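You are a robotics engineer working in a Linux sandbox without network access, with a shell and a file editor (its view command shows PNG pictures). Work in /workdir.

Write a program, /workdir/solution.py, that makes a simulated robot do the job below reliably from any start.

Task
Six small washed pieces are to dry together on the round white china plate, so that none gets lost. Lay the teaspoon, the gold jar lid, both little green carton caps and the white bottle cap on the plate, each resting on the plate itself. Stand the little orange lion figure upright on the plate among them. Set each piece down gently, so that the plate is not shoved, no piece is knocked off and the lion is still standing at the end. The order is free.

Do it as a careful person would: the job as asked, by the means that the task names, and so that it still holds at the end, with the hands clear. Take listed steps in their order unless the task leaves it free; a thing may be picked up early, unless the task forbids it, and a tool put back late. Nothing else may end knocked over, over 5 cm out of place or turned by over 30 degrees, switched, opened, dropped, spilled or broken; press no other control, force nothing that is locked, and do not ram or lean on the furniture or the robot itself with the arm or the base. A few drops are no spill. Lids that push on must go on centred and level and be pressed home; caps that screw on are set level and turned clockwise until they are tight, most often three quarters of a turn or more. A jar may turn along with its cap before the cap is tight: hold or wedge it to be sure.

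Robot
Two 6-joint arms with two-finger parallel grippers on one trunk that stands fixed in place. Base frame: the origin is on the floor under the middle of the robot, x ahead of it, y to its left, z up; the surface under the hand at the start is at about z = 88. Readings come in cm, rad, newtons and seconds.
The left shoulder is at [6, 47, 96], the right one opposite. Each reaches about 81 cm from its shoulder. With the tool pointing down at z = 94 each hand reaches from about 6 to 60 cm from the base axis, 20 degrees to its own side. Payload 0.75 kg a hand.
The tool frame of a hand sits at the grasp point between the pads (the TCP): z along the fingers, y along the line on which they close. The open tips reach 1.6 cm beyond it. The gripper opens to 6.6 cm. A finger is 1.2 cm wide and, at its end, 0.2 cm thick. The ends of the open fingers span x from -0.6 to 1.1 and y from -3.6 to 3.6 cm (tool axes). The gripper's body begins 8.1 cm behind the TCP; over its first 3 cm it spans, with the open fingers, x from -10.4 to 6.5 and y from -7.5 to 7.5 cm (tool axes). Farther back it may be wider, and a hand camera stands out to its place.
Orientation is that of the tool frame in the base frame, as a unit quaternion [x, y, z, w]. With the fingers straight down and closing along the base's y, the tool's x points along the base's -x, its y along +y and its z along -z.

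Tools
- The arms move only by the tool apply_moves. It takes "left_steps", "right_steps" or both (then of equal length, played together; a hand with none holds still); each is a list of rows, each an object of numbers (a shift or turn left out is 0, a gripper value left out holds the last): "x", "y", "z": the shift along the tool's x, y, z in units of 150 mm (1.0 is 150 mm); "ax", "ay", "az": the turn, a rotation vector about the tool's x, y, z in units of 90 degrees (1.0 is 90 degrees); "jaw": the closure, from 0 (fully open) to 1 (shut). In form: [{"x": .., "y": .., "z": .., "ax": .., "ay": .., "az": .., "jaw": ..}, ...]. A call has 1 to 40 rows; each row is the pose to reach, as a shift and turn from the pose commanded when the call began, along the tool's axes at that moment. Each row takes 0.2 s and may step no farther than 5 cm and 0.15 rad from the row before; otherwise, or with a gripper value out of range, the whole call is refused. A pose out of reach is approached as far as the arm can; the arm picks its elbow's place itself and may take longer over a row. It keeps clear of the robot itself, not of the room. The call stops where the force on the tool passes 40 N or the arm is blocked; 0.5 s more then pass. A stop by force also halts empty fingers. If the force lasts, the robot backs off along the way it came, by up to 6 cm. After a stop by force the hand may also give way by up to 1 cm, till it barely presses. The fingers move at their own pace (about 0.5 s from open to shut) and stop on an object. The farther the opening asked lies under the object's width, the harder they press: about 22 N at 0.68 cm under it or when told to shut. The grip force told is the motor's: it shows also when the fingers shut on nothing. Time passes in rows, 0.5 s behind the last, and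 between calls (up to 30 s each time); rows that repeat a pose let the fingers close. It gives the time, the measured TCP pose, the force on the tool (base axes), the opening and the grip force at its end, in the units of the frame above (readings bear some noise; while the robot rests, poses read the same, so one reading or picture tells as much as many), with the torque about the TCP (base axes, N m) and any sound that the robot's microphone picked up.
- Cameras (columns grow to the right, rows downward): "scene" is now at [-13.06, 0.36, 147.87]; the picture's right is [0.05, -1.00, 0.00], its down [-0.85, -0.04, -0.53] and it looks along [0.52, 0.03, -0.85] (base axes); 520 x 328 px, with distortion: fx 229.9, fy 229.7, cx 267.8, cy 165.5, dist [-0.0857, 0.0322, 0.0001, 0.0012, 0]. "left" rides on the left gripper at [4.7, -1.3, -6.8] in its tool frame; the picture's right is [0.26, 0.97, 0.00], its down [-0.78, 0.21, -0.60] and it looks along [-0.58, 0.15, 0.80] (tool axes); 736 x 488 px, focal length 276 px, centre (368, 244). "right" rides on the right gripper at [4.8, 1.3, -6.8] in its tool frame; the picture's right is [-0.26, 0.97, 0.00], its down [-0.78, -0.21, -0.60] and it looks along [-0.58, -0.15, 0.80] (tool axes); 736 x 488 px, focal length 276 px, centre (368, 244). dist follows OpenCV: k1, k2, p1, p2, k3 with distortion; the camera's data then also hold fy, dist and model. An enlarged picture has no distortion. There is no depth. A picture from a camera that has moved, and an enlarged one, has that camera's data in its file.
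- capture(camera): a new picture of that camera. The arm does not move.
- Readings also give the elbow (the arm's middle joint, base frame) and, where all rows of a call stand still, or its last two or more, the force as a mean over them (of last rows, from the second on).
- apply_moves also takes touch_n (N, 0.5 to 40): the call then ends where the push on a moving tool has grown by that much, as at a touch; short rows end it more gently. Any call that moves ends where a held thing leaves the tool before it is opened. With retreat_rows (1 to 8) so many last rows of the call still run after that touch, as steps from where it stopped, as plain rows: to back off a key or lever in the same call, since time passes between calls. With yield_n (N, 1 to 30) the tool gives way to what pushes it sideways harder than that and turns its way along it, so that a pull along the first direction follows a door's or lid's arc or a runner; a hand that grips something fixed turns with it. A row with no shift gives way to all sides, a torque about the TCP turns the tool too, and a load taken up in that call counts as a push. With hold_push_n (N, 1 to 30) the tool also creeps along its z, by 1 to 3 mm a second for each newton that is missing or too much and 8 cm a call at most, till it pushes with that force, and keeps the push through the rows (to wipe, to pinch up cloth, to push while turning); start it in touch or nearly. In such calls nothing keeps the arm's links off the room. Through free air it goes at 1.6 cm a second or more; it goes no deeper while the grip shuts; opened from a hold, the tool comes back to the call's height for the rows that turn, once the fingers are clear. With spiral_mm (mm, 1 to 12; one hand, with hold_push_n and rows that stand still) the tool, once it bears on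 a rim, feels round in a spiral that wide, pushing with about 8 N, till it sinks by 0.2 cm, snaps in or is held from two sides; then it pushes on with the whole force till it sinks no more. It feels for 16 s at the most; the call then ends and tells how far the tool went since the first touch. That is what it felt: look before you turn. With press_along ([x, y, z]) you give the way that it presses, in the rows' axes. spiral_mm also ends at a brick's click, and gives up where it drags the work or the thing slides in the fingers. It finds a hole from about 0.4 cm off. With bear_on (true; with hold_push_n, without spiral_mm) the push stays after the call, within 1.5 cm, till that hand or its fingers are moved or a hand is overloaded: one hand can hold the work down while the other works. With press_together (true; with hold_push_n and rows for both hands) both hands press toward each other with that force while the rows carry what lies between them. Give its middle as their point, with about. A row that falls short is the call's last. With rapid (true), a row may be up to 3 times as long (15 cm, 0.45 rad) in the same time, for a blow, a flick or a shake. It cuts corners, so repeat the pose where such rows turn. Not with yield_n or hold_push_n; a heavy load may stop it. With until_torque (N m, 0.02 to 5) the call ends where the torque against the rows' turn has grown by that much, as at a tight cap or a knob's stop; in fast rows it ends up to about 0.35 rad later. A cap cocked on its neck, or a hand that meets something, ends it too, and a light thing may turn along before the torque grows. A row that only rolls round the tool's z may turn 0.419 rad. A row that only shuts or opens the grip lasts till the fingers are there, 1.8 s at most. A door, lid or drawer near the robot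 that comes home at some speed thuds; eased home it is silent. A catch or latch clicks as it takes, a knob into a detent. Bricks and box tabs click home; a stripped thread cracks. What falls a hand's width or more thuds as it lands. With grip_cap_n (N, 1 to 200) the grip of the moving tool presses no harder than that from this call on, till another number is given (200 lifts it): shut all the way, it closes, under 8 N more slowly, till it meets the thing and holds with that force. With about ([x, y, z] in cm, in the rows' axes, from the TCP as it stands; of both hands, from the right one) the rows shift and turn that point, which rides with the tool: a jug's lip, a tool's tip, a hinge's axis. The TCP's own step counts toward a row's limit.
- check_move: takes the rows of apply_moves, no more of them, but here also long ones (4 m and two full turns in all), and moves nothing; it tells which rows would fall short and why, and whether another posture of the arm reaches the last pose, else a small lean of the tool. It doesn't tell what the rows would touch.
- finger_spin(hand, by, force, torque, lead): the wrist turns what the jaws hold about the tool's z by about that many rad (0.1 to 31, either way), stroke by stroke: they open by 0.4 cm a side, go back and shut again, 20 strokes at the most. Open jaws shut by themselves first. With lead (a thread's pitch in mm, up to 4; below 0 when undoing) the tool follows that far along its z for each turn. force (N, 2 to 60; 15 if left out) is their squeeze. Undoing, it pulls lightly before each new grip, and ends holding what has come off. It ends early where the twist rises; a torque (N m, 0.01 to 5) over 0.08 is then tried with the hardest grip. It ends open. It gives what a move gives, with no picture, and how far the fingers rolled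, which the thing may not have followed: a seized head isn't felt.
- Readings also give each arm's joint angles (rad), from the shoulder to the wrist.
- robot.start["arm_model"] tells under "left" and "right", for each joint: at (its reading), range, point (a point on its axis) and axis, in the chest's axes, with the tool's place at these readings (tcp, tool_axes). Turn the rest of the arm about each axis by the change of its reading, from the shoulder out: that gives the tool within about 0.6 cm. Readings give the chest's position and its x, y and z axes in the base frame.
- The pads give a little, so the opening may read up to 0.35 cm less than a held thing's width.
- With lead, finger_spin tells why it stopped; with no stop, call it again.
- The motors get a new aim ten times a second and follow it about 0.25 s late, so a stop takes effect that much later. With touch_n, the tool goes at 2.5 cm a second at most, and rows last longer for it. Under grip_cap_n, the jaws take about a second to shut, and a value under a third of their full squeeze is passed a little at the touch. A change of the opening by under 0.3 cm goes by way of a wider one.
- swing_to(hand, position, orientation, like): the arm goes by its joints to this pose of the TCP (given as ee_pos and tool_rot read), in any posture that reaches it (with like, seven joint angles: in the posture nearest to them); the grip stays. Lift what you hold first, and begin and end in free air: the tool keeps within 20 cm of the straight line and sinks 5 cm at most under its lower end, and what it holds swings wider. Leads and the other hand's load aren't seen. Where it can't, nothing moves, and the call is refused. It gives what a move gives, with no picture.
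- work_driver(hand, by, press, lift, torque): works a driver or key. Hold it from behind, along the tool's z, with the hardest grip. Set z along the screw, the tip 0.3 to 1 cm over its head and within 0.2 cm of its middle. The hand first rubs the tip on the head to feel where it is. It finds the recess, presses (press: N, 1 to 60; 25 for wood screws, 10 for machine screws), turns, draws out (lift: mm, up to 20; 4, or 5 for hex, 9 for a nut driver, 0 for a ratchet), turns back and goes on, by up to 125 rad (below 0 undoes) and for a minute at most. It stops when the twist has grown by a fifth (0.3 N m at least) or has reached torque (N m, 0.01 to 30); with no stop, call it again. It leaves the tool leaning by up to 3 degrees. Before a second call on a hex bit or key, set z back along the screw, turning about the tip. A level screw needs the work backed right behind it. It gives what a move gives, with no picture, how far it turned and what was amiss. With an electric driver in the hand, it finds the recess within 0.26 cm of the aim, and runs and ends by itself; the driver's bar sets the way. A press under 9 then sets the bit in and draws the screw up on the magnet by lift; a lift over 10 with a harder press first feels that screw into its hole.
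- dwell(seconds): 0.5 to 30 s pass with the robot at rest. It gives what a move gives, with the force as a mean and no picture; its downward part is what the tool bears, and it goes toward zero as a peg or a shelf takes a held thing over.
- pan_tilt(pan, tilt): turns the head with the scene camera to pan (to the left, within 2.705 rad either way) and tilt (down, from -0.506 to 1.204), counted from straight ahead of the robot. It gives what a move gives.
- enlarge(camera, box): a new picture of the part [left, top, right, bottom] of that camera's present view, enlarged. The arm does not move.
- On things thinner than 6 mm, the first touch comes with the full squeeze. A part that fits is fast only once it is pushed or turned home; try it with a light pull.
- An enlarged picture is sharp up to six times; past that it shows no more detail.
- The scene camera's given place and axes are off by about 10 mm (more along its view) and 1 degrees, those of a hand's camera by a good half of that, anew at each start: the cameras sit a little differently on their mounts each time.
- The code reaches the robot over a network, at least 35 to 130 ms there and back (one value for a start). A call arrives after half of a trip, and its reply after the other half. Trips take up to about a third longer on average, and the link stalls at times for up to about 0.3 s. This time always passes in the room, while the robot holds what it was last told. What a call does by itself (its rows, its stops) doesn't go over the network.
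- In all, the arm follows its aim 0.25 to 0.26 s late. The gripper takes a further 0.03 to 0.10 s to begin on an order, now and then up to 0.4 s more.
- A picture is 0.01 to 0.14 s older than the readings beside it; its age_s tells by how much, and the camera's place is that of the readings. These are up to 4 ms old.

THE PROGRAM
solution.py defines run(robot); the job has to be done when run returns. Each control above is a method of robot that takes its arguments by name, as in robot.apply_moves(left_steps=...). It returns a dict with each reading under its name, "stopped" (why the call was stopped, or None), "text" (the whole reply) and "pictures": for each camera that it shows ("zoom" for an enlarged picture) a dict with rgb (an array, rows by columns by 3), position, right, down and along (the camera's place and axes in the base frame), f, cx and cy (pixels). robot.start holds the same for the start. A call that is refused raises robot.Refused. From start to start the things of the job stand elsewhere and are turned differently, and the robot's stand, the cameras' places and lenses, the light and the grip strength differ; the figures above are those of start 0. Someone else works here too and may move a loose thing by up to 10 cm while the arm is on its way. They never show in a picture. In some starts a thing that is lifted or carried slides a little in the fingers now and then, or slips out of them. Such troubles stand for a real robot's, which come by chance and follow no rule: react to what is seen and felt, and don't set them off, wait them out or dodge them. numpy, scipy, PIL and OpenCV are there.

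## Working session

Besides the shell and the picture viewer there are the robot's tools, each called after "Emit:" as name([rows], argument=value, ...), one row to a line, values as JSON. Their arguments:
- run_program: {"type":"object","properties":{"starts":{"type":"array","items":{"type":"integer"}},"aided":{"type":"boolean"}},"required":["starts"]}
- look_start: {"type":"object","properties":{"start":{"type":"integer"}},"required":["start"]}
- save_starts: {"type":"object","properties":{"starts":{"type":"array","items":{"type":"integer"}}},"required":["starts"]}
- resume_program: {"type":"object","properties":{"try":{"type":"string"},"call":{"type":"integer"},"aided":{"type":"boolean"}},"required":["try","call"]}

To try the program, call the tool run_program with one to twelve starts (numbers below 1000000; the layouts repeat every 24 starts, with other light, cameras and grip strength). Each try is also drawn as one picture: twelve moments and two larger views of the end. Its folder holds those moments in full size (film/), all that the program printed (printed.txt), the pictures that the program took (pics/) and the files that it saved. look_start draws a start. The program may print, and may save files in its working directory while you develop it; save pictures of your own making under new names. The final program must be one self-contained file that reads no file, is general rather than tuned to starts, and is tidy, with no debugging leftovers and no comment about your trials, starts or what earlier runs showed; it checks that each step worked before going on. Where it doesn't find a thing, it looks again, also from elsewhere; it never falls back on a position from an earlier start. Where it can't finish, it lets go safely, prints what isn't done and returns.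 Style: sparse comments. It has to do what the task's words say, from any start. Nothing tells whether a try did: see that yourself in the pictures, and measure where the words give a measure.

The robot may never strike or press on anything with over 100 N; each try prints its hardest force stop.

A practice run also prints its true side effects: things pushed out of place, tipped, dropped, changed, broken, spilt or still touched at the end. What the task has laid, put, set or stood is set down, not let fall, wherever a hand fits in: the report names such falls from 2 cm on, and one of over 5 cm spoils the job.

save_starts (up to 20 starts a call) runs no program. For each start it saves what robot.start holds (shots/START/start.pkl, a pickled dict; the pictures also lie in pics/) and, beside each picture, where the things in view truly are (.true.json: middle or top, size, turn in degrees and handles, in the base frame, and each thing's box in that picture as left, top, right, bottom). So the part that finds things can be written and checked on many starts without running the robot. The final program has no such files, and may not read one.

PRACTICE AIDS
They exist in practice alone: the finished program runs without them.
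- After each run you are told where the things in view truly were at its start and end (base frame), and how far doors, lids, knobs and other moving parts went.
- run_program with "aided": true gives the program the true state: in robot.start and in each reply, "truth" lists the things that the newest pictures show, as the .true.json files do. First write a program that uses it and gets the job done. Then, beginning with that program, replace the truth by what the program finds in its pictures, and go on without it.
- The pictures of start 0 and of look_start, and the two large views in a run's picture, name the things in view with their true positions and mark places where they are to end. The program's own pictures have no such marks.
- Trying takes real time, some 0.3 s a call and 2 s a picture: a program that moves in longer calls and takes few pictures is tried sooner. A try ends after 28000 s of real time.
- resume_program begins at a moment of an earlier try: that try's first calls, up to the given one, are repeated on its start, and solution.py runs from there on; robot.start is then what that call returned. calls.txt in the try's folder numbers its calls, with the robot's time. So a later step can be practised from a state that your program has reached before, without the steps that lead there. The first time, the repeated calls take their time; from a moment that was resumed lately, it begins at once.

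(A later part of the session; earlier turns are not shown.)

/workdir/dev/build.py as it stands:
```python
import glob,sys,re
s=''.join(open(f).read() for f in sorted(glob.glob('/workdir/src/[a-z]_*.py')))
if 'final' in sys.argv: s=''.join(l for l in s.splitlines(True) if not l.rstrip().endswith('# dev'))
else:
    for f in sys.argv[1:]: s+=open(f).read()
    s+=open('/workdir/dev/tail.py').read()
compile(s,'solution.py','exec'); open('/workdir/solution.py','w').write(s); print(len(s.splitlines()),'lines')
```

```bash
            cost, pose = easiest(arm, [option for option in options if option[0] < BLOCKED])
            if pose is not None:
                plans.append(Plan(cost + 2 - slack, arm, piece, pose, gap))
                break
    return plans


def placing(arm, held, goal, others):
    """The cost and the pose of the easiest way to have a held piece just touch down at its goal."""
    site, up = Site(goal, others), held.R @ goal.R[2]
    level = np.arctan2(-up[0], -up[2])
    lean = float(np.clip(level, STEEP_LEANS[0], STEEP_LEANS[-1]))
    if goal.kind is LION and abs(level - lean) > 0.25:
        return np.inf, None
    headings, costs = around(arm, goal), np.zeros(len(TWISTS))
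    if goal.way() is not None:
        headings = goal.way() - in_room(held, 0, tool(0, lean)).way() + np.array([0, -0.1, 0.1])
        costs = [0, 0.2, 0.2]
    gap, options = min(OPEN, goal.kind.width + 1.0), []
    for heading, cost in zip(headings, costs):
        R = tool(heading, lean)
        piece = in_room(held, 0, R)
        piece = touching(replace(piece, pos=piece.pos + goal.middle() - piece.middle()), site.plate)
        pose = np.r_[piece.pos - R @ held.pos, heading, lean]
        lift = site.lift(pose, gap)
        pose = raised(pose, lift)
        options.append((cost + 3 * lift + 8 * abs(level - lean) + site.effort(arm, pose, gap), pose))
    return easiest(arm, options)


def plan_transfer(takes, goal, others):
    """The best of some grasps for taking their piece to a goal, or None."""
    if any(gap_between(goal, t) < 0.4 for t in others if t.kind is not PLATE):
        return None
    plans = []
    for take in takes:
        if take.arm.distance(goal.pos) < 71:
            held = in_hand(take.piece, take.pose[:3], tool(*take.pose[3:]))
            plans.append(replace(take, goal=goal, cost=take.cost + placing(take.arm, held, goal, others)[0]))
    return min((plan for plan in plans if plan.cost < BLOCKED), key=lambda plan: plan.cost, default=None)


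def route(arm, start, end, points, obstacles):
    """The cost and the poses of the shortest clear way, straight or by one corner."""
    aside = np.r_[flat(bearing(end - start) + np.pi / 2), 0, 0]
    ways = [[end]] + [[arm.drawn_in(arm.between(start, end, share) + offset * aside), end]
                      for offset in (4, -4, 8, -8, 13, -13) for share in (0.5, 0.15, 0.85)]
    chosen = np.inf, [end]
    for poses in ways:
        legs = list(zip([start] + poses, poses))
        length = sum(np.linalg.norm(b[:3] - a[:3]) for a, b in legs)
        if length > chosen[0] or any(arm.distance(corner) < 18 for corner in poses[:-1]):
            continue
        room = clearance(points, [arm.between(a, b, t) for a, b in legs
                                  for t in np.linspace(0, 1, 3 + int(apart(a, b) / 1.5))], obstacles)
        cost = length + 40 * max(0.0, 1.2 - room) + 10 * BLOCKED * (room < 0)
        if cost < chosen[0]:
            chosen = cost, poses
    return chosen


def arrange(plate, laid, waiting, arms):
    """Goals for the first waiting piece that leave room for the others, the best first. The pieces
    are to lie apart and near the middle, the lion on the flat, each within easy reach of its arm."""
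    fixed = np.vstack([t.discs() for t in laid] + [np.zeros((0, 3))]) - np.r_[plate.pos[:2], 0]
    owner = np.repeat(np.arange(len(waiting)), [len(t.kind.discs) for t in waiting])
    along, radius = np.vstack([t.kind.discs for t in waiting]).T
    group = np.r_[owner, np.full(len(fixed), -1)]
    i, j = np.nonzero(np.triu(group[:, None] != group))
    radii = np.r_[radius, fixed[:, 2]]
    shoulders = np.array([arm.chain.shoulder[:2] for arm in arms]) - plate.pos[:2]
    lion, spoon = (np.array([t.kind is kind for t in waiting]) for kind in (LION, SPOON))
    facing = np.array([arm.radial(plate.pos) + np.pi * (np.cos(t.yaw() - arm.radial(t.pos)) < 0)
                       for t, arm in zip(waiting, arms)])

    def strain(x):
        xy, yaw = x[:-1].reshape(-1, 2), x[-1]
        centres = xy[owner] + along[:, None] * flat(yaw)[:2]
        every = np.vstack([centres, fixed[:, :2]])
        gaps = np.linalg.norm(every[i] - every[j], axis=1) - radii[i] - radii[j]
        outer = np.linalg.norm(centres, axis=1) + radius
        reach = np.linalg.norm(xy - shoulders, axis=1)
        far = np.clip((reach - 55) / 8, 0.3, 1.5)
        return np.maximum(0, np.r_[1.5 * (1.5 - gaps), 4 * (0.9 - gaps), 0.3 * (outer - 6.3) / (1 + spoon[owner]),
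                                   4 * (outer - 8.8), 2 * lion * (np.linalg.norm(xy, axis=1) - 4.0),
                                   0.06 * (reach - 55), 0.7 * (reach - 64.5),
                                   1.2 * spoon * far * np.abs(wrap(yaw - facing))])

    rng = np.random.default_rng(0)
    starts = [np.r_[rng.uniform(-5, 5, 2 * len(waiting)), facing[spoon].sum() + rng.normal(0, 0.5)] for _ in range(24)]
    goals = []
    for fit in sorted((least_squares(strain, x, max_nfev=25, ftol=1e-3) for x in starts), key=lambda fit: fit.cost):
        goal = Thing(waiting[0].kind, plate.pos + np.r_[fit.x[:2], 0], rot(fit.x[-1] * UP))
        if within_plate(goal, plate) and all(apart(goal.pos, t.pos) > 1.0 for t in goals):
            goals.append(touching(goal, plate))
    return goals


class Planner:
    """Chooses which piece goes where next, and by which arm."""

    def __init__(self, scene, arms):
        self.scene, self.arms, self.failures = scene, arms, Counter()

    def likely_arm(self, piece):
        slack = 1.5 if piece.kind in (SPOON, LION) else 4.5
        to_plate = [arm.distance(self.scene.plate.pos) for arm in self.arms]
        efforts = [max(arm.distance(piece.pos), far - slack) for arm, far in zip(self.arms, to_plate)]
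        return self.arms[int(np.argmin(efforts if min(efforts) < 67 else to_plate))]

    def goals(self, piece, arm, others):
        rest = [t for t in others if t.kind in PIECES]
        laid = [t for t in rest if over_plate(t, self.scene.plate)]
        waiting = [t for t in rest if t not in laid]
        return arrange(self.scene.plate, laid, [piece] + waiting, [arm] + [self.likely_arm(t) for t in waiting])

    def direct(self, piece, others):
        """A move onto the plate."""
        for arm in sorted(self.arms, key=lambda arm: arm is not self.likely_arm(piece)):
            takes = grasps(arm, piece, others)
            for goal in self.goals(piece, arm, others)[:6] if takes else []:
                plan = plan_transfer(takes, goal, others)
                if plan and apart(goal.pos, piece.pos) > 0.5:
                    return plan
        return None

    def spots(self, piece, attitudes, cost):
        """Bare places on the counter for a piece, the cheapest first."""
        spots = [Thing(piece.kind, np.array([x, y, COUNTER + piece.middle()[2] - piece.pos[2]]) - R[:, 2] * piece.kind.height / 2, R)
                 for x in range(28, 56, 3) for y in range(-24, 31, 3) for R in attitudes]
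        return (touching(spot, None) for spot in sorted(spots, key=cost) if self.scene.bare(spot))

    def by_way_of(self, piece, others, attitudes, cost, going_on):
        """A move to a spot on the counter from which there is a way to go on."""
        for arm in sorted(self.arms, key=lambda arm: arm.distance(piece.pos)):
            takes = grasps(arm, piece, others)
            spots = self.spots(piece, attitudes, lambda spot: cost(arm, spot) + 0.1 * apart(spot.pos, piece.pos))
            plans = (plan_transfer(takes, spot, others) for spot in itertools.islice(spots, 30 if takes else 0))
            for plan in itertools.islice(filter(None, plans), 4):
                if going_on(plan.goal, others):
                    return plan
        return None

    def relay(self, piece, others):
        """A move to where the arm that is nearer to the plate can take the piece over."""
        second = min(self.arms, key=lambda arm: arm.distance(self.scene.plate.pos))
        yaws = np.arange(8) * np.pi / 4 if piece.kind is SPOON else [0.0]
        return self.by_way_of(
            piece, others, [rot(yaw * UP) for yaw in yaws],
            lambda arm, spot: max(arm.distance(spot.pos), second.distance(spot.pos), 54)
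            + 4 * (piece.kind is SPOON) * abs(np.sin(spot.yaw() - second.radial(spot.pos))), self.direct)

    def stand_up(self, lion, others):
        """A move that stands the fallen lion on the counter."""
        return self.by_way_of(lion, others, [np.eye(3)], lambda arm, spot: abs(arm.distance(spot.pos) - 40),
                              lambda spot, others: True)

    def turn_round(self, lion, others):
        """A move that lays the fallen lion so that it can be stood up."""
        attitudes = [rot(turn * UP) @ lion.R for turn in np.arange(12) * np.pi / 6]
        return self.by_way_of(
            lion, others, attitudes,
            lambda arm, spot: abs(arm.distance(spot.pos) - 38) + 10 * abs(np.sin(spot.way() - arm.radial(spot.pos))),
            self.stand_up)

    def next_plan(self):
        scene = self.scene
        waiting = [t for t in scene.pieces if not scene.done(t)]
        astray = [t for t in waiting if gap_between(t, scene.plate) < 0][::-1]
        waiting = sorted(astray, key=lambda t: t.kind not in scene.dropped) + [t for t in waiting if t not in astray]
        for piece in sorted(waiting, key=lambda t: self.failures[t.kind] // 3):
            for way in (self.stand_up, self.turn_round) if piece.fallen() else (self.direct, self.relay):
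                plan = way(piece, scene.things(but=piece))
                if plan:
                    return plan
        return self.make_room(waiting)

    def make_room(self, waiting):
        """A move of a piece that is in the way of a waiting one."""
        laid = [t for t in self.scene.pieces if t not in waiting and t.kind is not LION]
        for piece, blocker in itertools.product(waiting, laid[::-1]):
            others = [t for t in self.scene.things(but=piece) if t is not blocker]
            if not piece.fallen() and self.direct(piece, others):
                plan = self.direct(blocker, self.scene.things(but=blocker))
                if plan:
                    return plan
        return None
E
cat > /workdir/src/i_job.py <<'E'


SWEEP = [np.array([x, y, COUNTER]) for x, y in ((36, 5), (36, 30), (56, 30), (60, 5), (56, -20), (36, -22))]
LEAST_SCORE = {SPOON: 0.45, WHITE: 0.5}


class Job:
    def __init__(self, robot):
        self.robot = robot
        self.scene = Scene(robot)
        self.arms = [Arm(robot, side) for side in ("left", "right")]
        self.planner = Planner(self.scene, self.arms)

    def travel(self, arm, pose, gap=OPEN):
        for other in self.arms:
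            if other is not arm:
                self.park(other)
        cost, poses = route(arm, arm.pose, pose, hand_points(gap), columns(self.scene.things()))
        if cost > 10 * BLOCKED:
            raise Trouble(f"there is no clear way for the {arm.side} arm")
        arm.jaw = 1 - gap / OPEN
        arm.glide(*poses)

    def park(self, arm):
        if not np.allclose(arm.pose, arm.home):
            if tip_height(arm.pose) < TRAVEL - 0.5:
                clear = arm.drawn_in(raised(arm.pose, min(3.0, TRAVEL - tip_height(arm.pose))), STRETCH)
                arm.glide(clear, arm.drawn_in(at_height(clear, TRAVEL)), pace=1.2)
            poses = route(arm, arm.pose, arm.home, hand_points(OPEN), columns(self.scene.tall))[1]
            arm.jaw = 0.0
            arm.glide(*poses)
        if arm.lost_track:
            arm.go_home()

    def hover(self, arm, place, twist, lean, z, back):
        """Point the hand camera at a place, from well clear of the tall things."""
        heading = arm.radial(place) + twist
        pose = arm.drawn_in(np.r_[(place - back * flat(heading))[:2], z, heading, lean], REACH - 2)
        while clearance(hand_points(OPEN), [pose], columns(self.scene.tall)) < 3.5:
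            pose[0] -= 1
        self.travel(arm, pose)

    def peer(self, place, twist=0.0):
        arm = min(self.arms, key=lambda arm: arm.distance(place))
        self.hover(arm, place, twist, 0.15, COUNTER + 11, 7)
        return arm.look()

    def calibration_views(self, arm):
        plate = self.scene.plate.pos
        near = min(self.scene.landmarks(), key=lambda t: abs(arm.distance(t.pos) - 42)).pos
        middle, views = (near + plate) / 2, []
        for place, twist, lean, z, back in ((near, 0, 0, 19, 2), (middle, 0.9, 0, 16, 3), (middle, -0.9, 0, 16, 3),
                                            (middle, -1.1, 0.5, 14, 9), (plate, 0, 0.55, 11, 6),
                                            (middle, 1.1, 0.5, 14, 9), (near, 0, 0, 11, 0)):
            self.hover(arm, place, twist * arm.sign, lean, COUNTER + z, back)
            views.append((arm.q, arm.picture()))
        self.park(arm)
        arm.eye.learn_mount(views)
        return [arm.eye.shot(picture, q, OPEN) for q, picture in views]

    def calibrate(self, pan, tilt):
        """Calibrate the cameras and the arms on things that keep still. Tells whether that worked."""
        scene = self.scene
        for eye in [scene.eye] + [arm.eye for arm in self.arms]:
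            eye.x[:] = 0
        scene.aim(pan, tilt)
        scene.look()
        before = scene.landmarks()
        if scene.plate not in before or len(before) < 3:
            return False
        shots = [shot for arm in self.arms for shot in self.calibration_views(arm)]
        scene.look()
        still = [t for t in before if any(u.kind is t.kind and apart(u.pos, t.pos) < 0.4 for u in scene.landmarks())]
        if len(still) < 3 or still[-1].kind is not PLATE:
            return False
        misfit = calibrate(shots + scene.tiles, still)
        dev('calibrated', list(misfit.values()), len(still))  # dev
        scene.view.update()
        scene.overview.update()
        scene.recognise()
        return max(misfit.values()) < 0.6

    def search(self):
        """Look with the hands for what the head camera misses: first where it was, then everywhere."""
        scene, visited, shots = self.scene, [], []
        while not scene.complete() and len(visited) < 12:
            places = [t.middle() for t in scene.unseen + scene.pieces if t.score <= SURE]
            places += ([scene.plate.pos] if scene.plate else []) + SWEEP
            place = next((p for p in places if all(apart(p, v) > 4 for v in visited)), None)
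            if place is None:
                break
            visited.append(place)
            shots.append(self.peer(place))
            scene.recognise(shots)

    def inspect(self, piece):
        """Find out from two sides how a piece has come to lie."""
        shots = [self.peer(piece.middle(), twist) for twist in (-0.7, 0.7)]
        if piece.kind is LION:
            seen = lion_pose(piece, shots, self.scene.plate)
        else:
            seen = piece_pose(piece, shots)
        dev('inspect', piece, seen)  # dev
        if seen.score > LEAST_SCORE.get(piece.kind, 0.6):
            piece.pos, piece.R, piece.score = seen.pos, seen.R, max(seen.score, piece.score)

    def survey(self):
        scene = self.scene
        before = scene.pieces + scene.unseen
        scene.look()
        self.search()
        for piece in scene.pieces:
            known = any(t.kind is piece.kind and apart(t.pos, piece.pos) < (1.5 if t.kind is SPOON else 0.8)
                        and t.fallen() == piece.fallen() for t in before)
            if piece.kind is LION and (not known or piece.score < 0.7) or not known and any(
                    gap_between(piece, t) < 0.5 for t in scene.things(but=piece) if t.kind is not PLATE):
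                self.inspect(piece)

    def sight(self, arm, piece, spans):
        """The piece as the hand camera sees it."""
        shot = arm.look()
        slides = (0, -2, 2) if piece.kind is SPOON else (0,)
        seen = best(follow(replace(piece, pos=piece.pos + slide * piece.R[:, 0]), [shot], spans) for slide in slides)
        dev('sight', piece, seen)  # dev
        if seen.score < LEAST_SCORE.get(piece.kind, 0.6) or apart(seen.pos, piece.pos) > 1.5:
            raise Trouble(f"the {piece.kind.name} is not where it was")
        return seen

    def pick(self, plan):
        arm, piece, kind = plan.arm, plan.piece, plan.piece.kind
        site = Site(piece, self.scene.things(but=piece))

        def aim():
            turned = 0.0 if piece.way() is None else wrap(piece.way() - plan.piece.way())
            return site.grasp_pose(piece, plan.pose[3] + turned, plan.pose[4], plan.gap)

        self.travel(arm, arm.drawn_in(at_height(aim(), TRAVEL + 0.5)), plan.gap)
        piece = self.sight(arm, piece, (0.9, 0.5, 0.25, 0.1))
        margin = min(0.25, (plan.gap - kind.width) / 6)
        for _ in range(3):
            arm.settle(arm.drawn_in(at_height(aim(), piece.top() + 0.7), STRETCH), margin, 0.35)
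            piece = self.sight(arm, piece, (0.4, 0.2, 0.1))
            if abs((aim()[:3] - arm.where()[0]) @ tool(aim()[3])[:, 1]) < 1.5 * margin:
                break
        arm.glide(raised(aim(), 0.35), pace=0.8)
        left = arm.sink(aim()[2], 0.4)
        dev('grasp', aim()[:3] - arm.where()[0], aim())  # dev
        if left > 0.45:
            raise Trouble(f"the fingers don't get round the {kind.name}")
        arm.set_gap(0, grip_cap_n=25)
        dev('gap', arm.gap)  # dev
        if not arm.grips(kind):
            arm.set_gap(plan.gap)
            raise Trouble(f"the fingers missed the {kind.name}")
        arm.held = in_hand(piece, *arm.where())
        arm.held.pos[1] -= arm.held.grip()[1]
        self.scene.pieces.remove(plan.piece)

    def check_grip(self, arm):
        if not arm.grips(arm.held.kind):
            raise Trouble(f"the {arm.held.kind.name} has left the fingers")

    def see_load(self, arm):
        """Measure how the piece lies in the fingers, and give the picture."""
        shot = arm.look()
        load = in_room(arm.held, *shot.hand)
        seen = load_pose(load, shot, tool(arm.pose[3]))
        dev('load', load, seen)  # dev
        if seen.score > 0.6:
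            arm.held = in_hand(seen, *shot.hand)
        return shot

    def placing_pose(self, arm, goal):
        cost, pose = placing(arm, arm.held, goal, self.scene.things())
        if cost > 1.4 * BLOCKED:
            raise Trouble(f"the {goal.kind.name} can't be set down there")
        return arm.drawn_in(pose, STRETCH - 0.5)

    def carry(self, arm, pose):
        """Take the held piece to above a pose, as low as the things on the way allow."""
        points, ways = np.vstack([hand_points(round(arm.gap, 1)), arm.held.body()]), []
        for height in (1.5, 3.3, 3.9, 4.4):
            ends = []
            for end in (arm.pose, pose):
                lowest = in_room(arm.held, end[:3], tool(*end[3:])).body()[:, 2].min()
                ends.append(arm.drawn_in(raised(end, max(COUNTER + height - lowest, 0.5 * (end is pose))), STRETCH - 0.5))
            cost, poses = route(arm, *ends, points, columns(self.scene.things()))
            ways.append((cost + 3 * height, [ends[0]] + poses))
        poses = min(ways, key=lambda way: way[0])[1]
        arm.glide(poses[0], pace=1.0)
        self.check_grip(arm)
        arm.glide(*poses[1:], pace=2.0)
        self.check_grip(arm)

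    def bring(self, arm, goal):
        """Carry the held piece to above its goal, which may change if the plate has been moved."""
        scene = self.scene
        for _ in range(3):
            self.carry(arm, self.placing_pose(arm, goal))
            shot = self.see_load(arm)
            on_plate = over_plate(goal, scene.plate)
            shift = scene.follow_plate([shot, scene.zoom_on(scene.plate.pos, 21)])
            dev('plate', scene.plate, shift)  # dev
            if not on_plate:
                if gap_between(goal, scene.plate) < 1.0:
                    break
                return goal
            if np.linalg.norm(shift) < 1.5:
                return replace(goal, pos=goal.pos + shift)
            goals = self.planner.goals(in_room(arm.held, *arm.where()), arm, scene.things())
            goal = next((g for g in goals if placing(arm, arm.held, g, scene.things())[0] < BLOCKED), None)
            if goal is None:
                break
        raise Trouble("the plate has been moved")

    def put(self, arm, goal):
        goal = self.bring(arm, goal)
        arm.settle(arm.drawn_in(raised(self.placing_pose(arm, goal), 1.3), STRETCH), 0.2, 0.4, 2)
        self.see_load(arm)
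        pose = self.placing_pose(arm, goal)
        if np.abs(wrap(pose[3:] - arm.pose[3:])).max() > 0.05 or apart(pose, arm.pose) > 0.6:
            arm.settle(arm.drawn_in(raised(pose, 1.3), STRETCH), 0.2, 0.4, 2)
        arm.glide(raised(pose, 0.55), pace=0.6)
        left = arm.sink(pose[2] + (-0.1 if goal.kind is LION else 0.1), 0.2)
        dev('put', left, pose[:3] - arm.where()[0], in_room(arm.held, *arm.where()), self.scene.plate)  # dev
        self.check_grip(arm)
        if left > 0.8:
            raise Trouble(f"something is under the {goal.kind.name}")
        self.let_go(arm)
        self.scene.dropped.discard(goal.kind)

    def let_go(self, arm):
        piece = in_room(arm.held, *arm.where())
        gap = Site(piece, self.scene.things()).release_gap(arm, arm.pose, max(arm.gap, piece.kind.width))
        arm.relax()
        arm.set_gap(gap)
        arm.held = None
        level = piece if piece.fallen() else replace(piece, R=rot(piece.yaw() * UP))
        self.scene.pieces.append(resting(level, self.scene.plate))

    def put_aside(self, arm):
        """Set the held piece down on the nearest bare spot of the counter."""
        self.see_load(arm)
        piece = in_room(arm.held, *arm.where())
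        attitude = piece.R if piece.fallen() else rot(piece.yaw() * UP)
        spots = self.planner.spots(piece, [attitude], lambda s: apart(s.pos, piece.pos) + max(arm.distance(s.pos), 52))
        for spot in itertools.islice(spots, 30):
            if placing(arm, arm.held, spot, self.scene.things())[0] < BLOCKED:
                return self.put(arm, spot)
        raise Trouble(f"there is no free spot for the {piece.kind.name}")

    def lower(self, arm):
        """Set the held piece down where it is."""
        piece = in_room(arm.held, *arm.where())
        arm.sink(arm.where()[0][2] + touching(piece, self.scene.plate).pos[2] - piece.pos[2], 0.3)
        self.let_go(arm)

    def free_hand(self, arm):
        """Get rid of a held piece as safely as can be."""
        for way in (self.put_aside, self.lower, self.let_go):
            if arm.held is None:
                return
            self.scene.dropped.add(arm.held.kind)
            try:
                arm.set_gap(0)
                if arm.grips(arm.held.kind):
                    way(arm)
                else:
                    self.scene.unseen.append(touching(in_room(arm.held, *arm.where()), self.scene.plate))
                    arm.held = None
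            except (Trouble, self.robot.Refused) as trouble:
                print(trouble)
        arm.held = None

    def attempt(self, step, *arguments):
        """Run a step; after it, whatever happened, the hands are empty and out of the way."""
        result = None
        try:
            result = step(*arguments)
        except (Trouble, self.robot.Refused) as trouble:
            print(trouble)
            dev('trouble', trouble)  # dev
        for arm in self.arms:
            self.free_hand(arm)
            for _ in range(3):
                try:
                    self.park(arm)
                    break
                except (Trouble, self.robot.Refused) as trouble:
                    print(trouble)
        return result

    def transfer(self, plan):
        dev('plan', plan)  # dev
        self.pick(plan)
        self.put(plan.arm, plan.goal)
        return True

    def work(self):
        for arm in self.arms:
            arm.go_home()
        if not any(self.attempt(self.calibrate, *aim) for aim in ((0, 0.8), (0, 0.85), (0.15, 0.75), (-0.15, 0.9))):
            print("the plate and the caps were not seen well enough to calibrate the arms")
            return
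        if not self.scene.complete():
            self.attempt(self.survey)
        idle = 0
        for _ in range(26):
            plan = self.planner.next_plan() if self.scene.plate else None
            idle = 0 if plan else idle + 1
            if idle > 2 or not self.scene.undone():
                break
            if plan and not self.attempt(self.transfer, plan):
                self.planner.failures[plan.piece.kind] += 1
            self.attempt(self.survey)


def run(robot):
    job = Job(robot)
    job.work()
    undone = job.scene.undone()
    print("Not done: " + ", ".join(undone) if undone else "All six pieces are on the plate, and the lion stands.")
E
python - <<'E'
p='/workdir/src/c_things.py'; s=open(p).read()
s=s.replace('''    def yaw(self):''','''    def grip(self):
        return self.pos + self.R @ self.kind.grip

    def top(self):
        return np.vstack(self.parts())[:, 2].max() if self.kind.parts else self.pos[2] + self.kind.height

    def yaw(self):''')
open(p,'w').write(s)
p='/workdir/src/f_arm.py'; s=open(p).read()
s=s.replace('''    def go_home(self):''','''    def grips(self, kind):
        return 0.45 * kind.width < self.gap < kind.width + 0.7

    def go_home(self):''')
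s=s.replace("self.pose = self.order = self.held = None","self.pose, self.order, self.held = self.home.copy(), None, None")
s=s.replace("if self.overreach(pose)[0] > 1e-6:\n            return False\n        guess","guess")
open(p,'w').write(s)
p='/workdir/src/d_find.py'; s=open(p).read()
s=s.replace('''def coloured(''','''def piece_pose(piece, shots):
    """A piece that may lie askew or on top of another."""
    return best(refit(replace(piece, pos=piece.pos + rise * UP), shots, (1, 1, 1), (0.3,) * 3, (0.9, 0.5, 0.25, 0.1))
                for rise in (0.0, 1.0))


def load_pose(load, shot, axes):
    """A held piece, which may have slid or swung between the pads; y is their closing line."""
    shift = (0.3, 0.05, 0.1) if load.kind is SPOON else (0.5, 0.1, 0.4)
    turn = (0.03, 0.2, {LION: 0.3, SPOON: 0.03}.get(load.kind, FIXED))
    return refit(load, [shot], shift, turn, (0.8, 0.4, 0.2, 0.1), axes)


def coloured(''',1)
s=s.replace("    head = lion.pos + lion.R @ LION.grip\n","    head = lion.grip()\n")
open(p,'w').write(s)
p='/workdir/dev/tail.py'; s=open(p).read()
s=s.replace("isinstance(v, Job)","isinstance(v, Scene)").replace("wrap(v.heading - v.arm.radial(v.piece.pos)), v.lean,","wrap(v.pose[3] - v.arm.radial(v.piece.pos)), v.pose[4],")
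open(p,'w').write(s)
p='/workdir/dev/lib.py'; s=open(p).read()
s=s.replace("try: j.run()","try: j.work()")
open(p,'w').write(s)
E
cat > t11.py <<'E'
from lib import *
K=dict(plate=PLATE,gold=GOLD,spoon=SPOON,green=GREEN,white=WHITE,lion=LION,roll=ROLL,bottle=BOTTLE)
def layout(s):
    r=type('R',(),dict(start=pickle.load(open(f'/workdir/shots/{s}/start.pkl','rb')))); j=Job(r); T={}; c=j.scene
    for f in glob.glob(f'/workdir/shots/{s}/pics/*.true.json'):
        d=json.load(open(f)); d=d if isinstance(d,list) else d.get('things',d)
        for t in d: T[(t['name'],round(t['centre'][1]))]=t
    A=[Thing(K[k],np.r_[t['centre'][:2],88.],rot(UP*np.radians(t['yaw'])),1.0) for k in K for t in T.values() if kind_of(t)==k]
    c.plate=A[0]; c.tall=[t for t in A if t.kind in(ROLL,BOTTLE)]; c.pieces=[t for t in A if t.kind in PIECES]
    c.bare=lambda th: all(gap_between(th,t)>3 for t in c.things()) and (th.discs()[:,0]-th.discs()[:,2]).min()>27
    return j
def play(j,rng,noise=0.25,verbose=False):
    c=j.scene; o=[]
    for _ in range(12):
        t0=time.time(); p=j.planner.next_plan()
        if p is None: break
        o.append('%s%s%s:%.2f/%.1f'%(p.arm.side[0].upper(),p.piece.kind.name[:3],'' if over_plate(p.goal,c.plate) else '*',p.pose[4],p.cost))
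        if verbose: print('  %.1fs'%(time.time()-t0),fmt(p))
        c.pieces[c.pieces.index(p.piece)]=resting(replace(p.goal,pos=p.goal.pos+np.r_[rng.normal(0,noise,2),0]),c.plate)
    return ' '.join(o)+' left %s mingap %.2f'%([t.kind.name for t in c.pieces if not c.done(t)],min(gap_between(a,b) for a,b in itertools.combinations(c.pieces,2)))
if __name__=='__main__':
    for s in map(int,sys.argv[1:]):
        t0=time.time(); print(s,play(layout(s),np.random.default_rng(s)),'%.0fs'%(time.time()-t0))
E
export OMP_NUM_THREADS=1 OPENBLAS_NUM_THREADS=1; (python t11.py 0 1 2 3 4 5 6 7 8 9 10 11 > o1.txt 2>&1 &  python t11.py 12 13 14 15 16 17 18 19 20 21 22 23 > o2.txt 2>&1; wait); cat o1.txt o2.txt
```

```text
0 Rgol:0.15/0.3 Rtea:0.15/0.9 Lgre:0.30/0.6 Rgre:0.00/0.6 Lwhi:0.30/1.3 Llio:0.65/2.2 left [] mingap 0.95 5s
1 Rgol:0.40/0.8 Rtea:0.15/0.5 Lgre:0.00/0.3 Rgre:0.15/1.3 Lwhi:0.15/1.2 Llio:0.50/1.2 left [] mingap 1.33 5s
2 Rgol:0.30/0.6 Rtea:0.40/2.4 Lgre:0.58/1.4 Rgre:0.00/1.8 Lwhi:0.30/0.6 Llio:0.50/1.9 left [] mingap 0.60 5s
3 Rgol:0.50/1.0 Ltea:0.72/1.5 Lgre:0.00/0.3 Rgre:0.58/2.0 Lwhi:0.40/2.8 Llio:0.15/1.4 left [] mingap 0.87 5s
4 Rgol:0.00/0.5 Rtea:0.15/0.4 Lgre:0.00/0.6 Rgre:0.00/1.5 Lwhi:0.00/0.8 Llio:0.58/1.9 left [] mingap 1.12 5s
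5 Rgol:0.15/0.3 Rtea:0.30/0.8 Lgre:0.50/1.1 Rgre:0.40/1.6 Lwhi:0.30/1.5 Llio:0.40/1.8 left [] mingap 1.28 5s
6 Rgol:0.58/1.3 Rtea*:0.00/1.1 Rtea:0.50/2.0 Lgre:0.50/1.3 Rgre:0.30/1.3 Lwhi:0.40/0.8 Llio:0.50/2.1 left [] mingap 1.14 9s
7 Rgol:0.40/1.0 Rtea:0.40/0.8 Lgre:0.40/1.6 Rgre:0.30/2.3 Lwhi:0.40/1.6 Llio:0.65/2.3 left [] mingap 1.04 6s
8 Rgol:0.50/1.0 Rtea*:0.00/2.9 Ltea:0.15/0.5 Lgre:0.00/1.1 Rgre:0.30/0.8 Lwhi:0.58/2.3 Llio:0.30/1.3 left [] mingap 0.98 9s
9 Rgol:0.15/0.3 Rtea:0.40/1.1 Lgre:0.50/1.6 Rgre:0.40/2.6 Lwhi:0.00/0.8 Llio:0.15/0.3 left [] mingap 0.80 5s
10 Rgol:0.50/1.1 Ltea:0.72/1.4 Lgre:0.58/2.3 Rgre:0.58/1.4 Lwhi:0.30/1.7 Llio:0.58/2.4 left [] mingap 0.99 6s
11 Rgol:0.72/1.4 Rtea*:0.00/1.5 Ltea:0.40/0.8 Lgre:0.15/1.5 Lgre:0.58/2.1 Lwhi:0.30/2.7 Llio:0.65/2.2 left [] mingap 0.95 12s
12 Rgol:0.15/0.3 Rtea:0.65/2.9 Lgre:0.30/1.0 Rgre:0.40/2.2 Lwhi:0.15/0.4 Llio:0.30/2.4 left [] mingap 0.81 4s
13 Rgol:0.50/1.0 Rtea:0.65/1.7 Lgre:0.40/1.7 Rgre:0.40/0.9 Lwhi:0.50/1.7 Llio:0.50/2.0 left [] mingap 0.81 4s
14 Rgol:0.30/0.6 Rtea:0.50/1.0 Lgre:0.15/0.5 Rgre:0.50/2.3 Lwhi:0.00/0.7 Llio:0.15/1.2 left [] mingap 0.86 4s
15 Rgol:0.30/0.6 Rtea:0.00/2.3 Lgre:0.15/0.9 Rgre:0.30/0.8 Lwhi:0.15/1.1 Llio:0.15/1.3 left [] mingap 0.91 5s
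16 Rgol:0.00/0.0 Rtea:0.30/0.8 Lgre:0.40/1.1 Rgre:0.50/2.6 Lwhi:0.00/1.1 Llio:0.50/1.0 left [] mingap 1.14 5s
17 Rgol:0.40/0.8 Rtea:0.30/1.9 Lgre:0.30/0.6 Rgre:0.00/0.6 Rwhi:0.50/1.9 Llio:0.58/1.4 left [] mingap 1.08 6s
18 Rgol:0.15/0.3 Rtea:0.40/0.8 Lgre:0.30/0.7 Rgre:0.40/1.7 Lwhi:0.00/0.7 Llio:0.40/1.8 left [] mingap 1.18 5s
19 Rgol:0.58/1.3 Rtea:0.40/0.8 Lgre:0.15/0.6 Rgre:0.30/0.7 Lwhi:0.30/1.5 Llio:0.15/0.8 left [] mingap 1.10 7s
20 Rgol:0.00/0.0 Rtea:0.30/0.6 Lgre:0.15/0.9 Rgre:0.30/0.9 Lwhi:0.30/1.4 Llio:0.50/2.5 left [] mingap 1.18 6s
21 Rgol:0.58/1.3 Rtea:0.50/2.0 Lgre:0.00/0.9 Rgre:0.50/2.3 Lwhi:0.30/0.7 Llio:0.30/1.6 left [] mingap 1.02 7s
22 Rgol:0.40/0.8 Rtea:0.00/2.6 Lgre:0.40/1.0 Rgre:0.15/0.7 Lwhi:0.30/1.7 Llio:0.72/3.8 left [] mingap 0.89 7s
23 Rgol:0.50/1.0 Rtea:0.50/2.0 Lgre:0.00/0.0 Rgre:0.30/1.6 Lwhi:0.00/1.1 Llio:0.58/1.5 left [] mingap 0.56 6s
```

```bash
cd /workdir/dev; python build.py
```

```text
1657 lines
```

Emit:
run_program(starts=[11,9,22,0], aided=true)

```text
start 11: the program ran to its end; ended at 784 s after 265 calls; force stops 0; side effects: none; picture: runs/011_start11/film.png
truly, at the start (base frame, cm): teaspoon middle [36.8, -22.8, 88.7], turned -36.0 degrees; side plate middle [54.6, 10.0, 89.0], turned -66.0 degrees; lid middle [50.0, -12.0, 88.7], turned -90.0 degrees; lid middle [39.0, 26.0, 88.5], turned -90.0 degrees; lid middle [40.0, -10.0, 88.5], turned -90.0 degrees; washing-up liquid cap middle [30.0, 22.0, 88.9], turned -90.0 degrees; lion straw topper middle [45.4, 37.6, 90.0], turned 134.0 degrees; spray bottle trigger middle [65.0, -8.3, 110.5], turned to -0.0 degrees (shut 0.0, open 20.0); spray bottle middle [65.0, -12.0, 101.5], turned -90.0 degrees; top linen unit drawer middle [42.1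, 14.1, 77.2], slid to 0.0 (shut 0.0, open 38.5); kitchen roll middle [65.0, 36.0, 99.5], turned -90.0 degrees; heater power button middle [45.4, -21.3, 144.0], slid to -0.0 (shut 0.0, open 0.4)
truly, at the end (base frame, cm): teaspoon middle [58.4, 12.9, 89.8], turned -47.0 degrees; side plate middle [54.6, 10.0, 89.0], turned -66.0 degrees; lid middle [51.0, 5.7, 89.8], turned -77.0 degrees; lid middle [57.0, 6.9, 89.2], turned -79.0 degrees; lid middle [51.7, 14.9, 89.2], turned -66.0 degrees; washing-up liquid cap middle [49.0, 11.3, 89.7], turned -67.0 degrees; lion straw topper middle [54.5, 11.0, 90.6], turned 110.0 degrees; kitchen roll middle [65.0, 36.0, 99.5], turned -90.0 degrees; pure water lever middle [64.0, -42.8, 93.0], turned to 0.0 degrees (shut 0.0, open 80.0)
truly, parts that move: spray bottle trigger turns from 0 (shut) to 20 (open) degrees: -0 at the start, -0 to -0 on the way, -0 at the end; top linen unit drawer slides from 0 (shut) to 385 (open) mm: 0 at the start, 0 to 0 on the way, 0 at the end; heater power button slides from 0 (shut) to 4 (open) mm: -0 at the start, -0 to -0 on the way, -0 at the end; heater temperature dial turns from -45 (shut) to 45 (open) degrees: 0 at the start, 0 to 0 on the way, 0 at the end; filtered water lever turns from 0 (shut) to 80 (open) degrees: 0 at the start, 0 to 0 on the way, 0 at the end; tap spout turns from -35 (shut) to 75 (open) degrees: 0 at the start, 0 to 0 on the way, 0 at the end; pure water lever turns from 0 (shut) to 80 (open) degrees: 0 at the start, 0 to 0 on the way, 0 at the end; second linen unit drawer slides from 0 (shut) to 385 (open) mm: 0 at the start, 0 to 0 on the way, 0 at the end
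Not done: teaspoon
calls 265 cpu 327

start 9: the program ran to its end; ended at 503 s after 234 calls; force stops 2, the hardest at 47 N; side effects: none; picture: runs/011_start9/film.png
truly, at the start (base frame, cm): teaspoon middle [38.7, -20.8, 88.7], turned 158.0 degrees; side plate middle [40.7, 5.2, 89.0], turned 99.0 degrees; lid middle [50.0, -12.0, 88.7], turned -90.0 degrees; lid middle [39.0, 26.0, 88.5], turned -90.0 degrees; lid middle [40.0, -10.0, 88.5], turned -90.0 degrees; washing-up liquid cap middle [30.0, 22.0, 88.9], turned -90.0 degrees; lion straw topper middle [37.3, 34.7, 90.0], turned -29.0 degrees; kitchen roll middle [65.0, 36.0, 99.5], turned -90.0 degrees; top linen unit drawer middle [42.1, 14.1, 77.2], slid to 0.0 (shut 0.0, open 38.5); spray bottle trigger middle [65.0, -8.3, 110.5], turned to -0.0 degrees (shut 0.0, open 20.0); spray bottle middle [65.0, -12.0, 101.5], turned -90.0 degrees
truly, at the end (base frame, cm): teaspoon middle [36.6, 7.0, 89.7], turned -116.0 degrees; side plate middle [40.7, 5.2, 89.0], turned 99.0 degrees; lid middle [39.8, 0.3, 89.6], turned -57.0 degrees; lid middle [42.4, 10.2, 89.2], turned -155.0 degrees; lid middle [45.4, 1.4, 89.4], turned -122.0 degrees; washing-up liquid cap middle [39.6, 6.5, 89.5], turned -10.0 degrees; lion straw topper middle [44.5, 6.0, 90.6], turned -55.0 degrees; kitchen roll middle [65.0, 36.0, 99.5], turned -90.0 degrees; pure water lever middle [64.0, -42.8, 93.0], turned to 0.0 degrees (shut 0.0, open 80.0); pink hand towel middle [26.5, -58.5, 72.3], its own corners [[24.6, -48.9, 59.8], [25.4, -68.4, 59.8], [27.6, -67.9, 65.1], [27.7, -48.6, 65.2]], 8% lying open; filtered water lever middle [64.0, -50.4, 93.0], turned to 0.0 degrees (shut 0.0, open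 80.0); tap spout middle [58.4, -70.9, 116.5], turned to 0.0 degrees (shut -35.0, open 75.0)
truly, parts that move: top linen unit drawer slides from 0 (shut) to 385 (open) mm: 0 at the start, 0 to 0 on the way, 0 at the end; spray bottle trigger turns from 0 (shut) to 20 (open) degrees: -0 at the start, -0 to -0 on the way, -0 at the end; filtered water lever turns from 0 (shut) to 80 (open) degrees: 0 at the start, 0 to 0 on the way, 0 at the end; tap spout turns from -35 (shut) to 75 (open) degrees: 0 at the start, 0 to 0 on the way, 0 at the end; pure water lever turns from 0 (shut) to 80 (open) degrees: 0 at the start, 0 to 0 on the way, 0 at the end; second linen unit drawer slides from 0 (shut) to 385 (open) mm: 0 at the start, 0 to 0 on the way, 0 at the end
the teaspoon is not where it was
the teaspoon has left the fingers
the right arm was stopped: stopped in row 1 (right hand): the held thing left the tool; the commanded pose is now the measured one
the right arm was stopped: stopped in row 20 (right hand): the force on the tool passed its limit at 47 N (the readings are from after the stop); the commanded pose is now the measured one
the right arm was stopped: stopped in row 20 (right hand): the force on the tool passed its limit at 41 N (the readings are from after the stop); the commanded pose is now the measured one
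Not done: teaspoon
calls 234 cpu 121

start 22: the program ran to its end; ended at 455 s after 242 calls; force stops 0; side effects: none; picture: runs/011_start22/film.png
truly, at the start (base frame, cm): teaspoon middle [29.7, -25.4, 88.7], turned -55.0 degrees; side plate middle [44.8, -4.4, 89.0], turned -177.0 degrees; lid middle [50.0, -22.0, 88.7], turned -90.0 degrees; lid middle [39.0, 16.0, 88.5], turned -90.0 degrees; lid middle [40.0, -20.0, 88.5], turned -90.0 degrees; washing-up liquid cap middle [30.0, 12.0, 88.9], turned -90.0 degrees; lion straw topper middle [55.8, 26.9, 90.0], turned 66.0 degrees; top linen unit drawer middle [42.1, 4.1, 77.2], slid to 0.0 (shut 0.0, open 38.5); spray bottle trigger middle [65.0, -18.3, 110.5], turned to -0.0 degrees (shut 0.0, open 20.0); spray bottle middle [65.0, -22.0, 101.5], turned -90.0 degrees; heater power button middle [45.4, -31.3, 144.0], slid to -0.0 (shut 0.0, open 0.4); kitchen roll middle [65.0, 26.0, 99.5], turned -90.0 degrees
truly, at the end (base frame, cm): teaspoon middle [48.2, -6.5, 89.6], turned 49.0 degrees; side plate middle [44.8, -4.4, 89.0], turned -177.0 degrees; lid middle [40.6, -7.7, 89.7], turned -71.0 degrees; lid middle [40.1, -2.0, 89.2], turned -100.0 degrees; lid middle [47.9, 0.5, 89.2], turned -97.0 degrees; washing-up liquid cap middle [43.3, 1.2, 89.8], turned -104.0 degrees; lion straw topper middle [45.0, -3.6, 90.6], turned 19.0 degrees; pure water lever middle [64.0, -52.7, 93.0], turned to 0.0 degrees (shut 0.0, open 80.0)
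truly, parts that move: top linen unit drawer slides from 0 (shut) to 385 (open) mm: 0 at the start, 0 to 0 on the way, 0 at the end; spray bottle trigger turns from 0 (shut) to 20 (open) degrees: -0 at the start, -0 to -0 on the way, -0 at the end; heater power button slides from 0 (shut) to 4 (open) mm: -0 at the start, -0 to -0 on the way, -0 at the end; pure water lever turns from 0 (shut) to 80 (open) degrees: 0 at the start, 0 to 0 on the way, 0 at the end; second linen unit drawer slides from 0 (shut) to 385 (open) mm: 0 at the start, 0 to 0 on the way, 0 at the end; filtered water lever turns from 0 (shut) to 80 (open) degrees: 0 at the start, 0 to 0 on the way, 0 at the end
the gold jar lid is not where it was
the gold jar lid is not where it was
the gold jar lid is not where it was
All six pieces are on the plate, and the lion stands.
calls 242 cpu 76

start 0: the program ran to its end; ended at 360 s after 188 calls; force stops 0; side effects: none; picture: runs/011_start0/film.png
truly, at the start (base frame, cm): teaspoon middle [28.8, -32.9, 88.7], turned -41.0 degrees; side plate middle [42.0, -6.0, 89.0], turned -171.0 degrees; lid middle [50.0, -22.0, 88.7], turned -90.0 degrees; lid middle [39.0, 16.0, 88.5], turned -90.0 degrees; lid middle [40.0, -20.0, 88.5], turned -90.0 degrees; washing-up liquid cap middle [30.0, 12.0, 88.9], turned -90.0 degrees; lion straw topper middle [57.4, 3.8, 90.0], turned 34.0 degrees; top linen unit drawer middle [42.1, 4.1, 77.2], slid to 0.0 (shut 0.0, open 38.5); spray bottle trigger middle [65.0, -18.3, 110.5], turned to -0.0 degrees (shut 0.0, open 20.0); spray bottle middle [65.0, -22.0, 101.5], turned -90.0 degrees; kitchen roll middle [65.0, 26.0, 99.5], turned -90.0 degrees
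truly, at the end (base frame, cm): teaspoon middle [41.8, -6.1, 89.3], turned 59.0 degrees; side plate middle [42.0, -6.0, 89.0], turned -171.0 degrees; lid middle [45.7, -9.5, 89.7], turned -146.0 degrees; lid middle [40.4, 0.7, 89.5], turned -118.0 degrees; lid middle [47.6, -4.1, 89.4], turned -65.0 degrees; washing-up liquid cap middle [36.8, -1.4, 90.0], turned -40.0 degrees; lion straw topper middle [37.1, -6.0, 90.6], turned -3.0 degrees; heater temperature dial middle [44.8, -46.5, 143.0], turned to 0.0 degrees (shut -45.0, open 45.0)
truly, parts that move: top linen unit drawer slides from 0 (shut) to 385 (open) mm: 0 at the start, 0 to 0 on the way, 0 at the end; spray bottle trigger turns from 0 (shut) to 20 (open) degrees: -0 at the start, -0 to -0 on the way, -0 at the end; heater temperature dial turns from -45 (shut) to 45 (open) degrees: 0 at the start, 0 to 0 on the way, 0 at the end; second linen unit drawer slides from 0 (shut) to 385 (open) mm: 0 at the start, 0 to 0 on the way, 0 at the end; pure water lever turns from 0 (shut) to 80 (open) degrees: 0 at the start, 0 to 0 on the way, 0 at the end; filtered water lever turns from 0 (shut) to 80 (open) degrees: 0 at the start, 0 to 0 on the way, 0 at the end
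All six pieces are on the plate, and the lion stands.
calls 188 cpu 67
```

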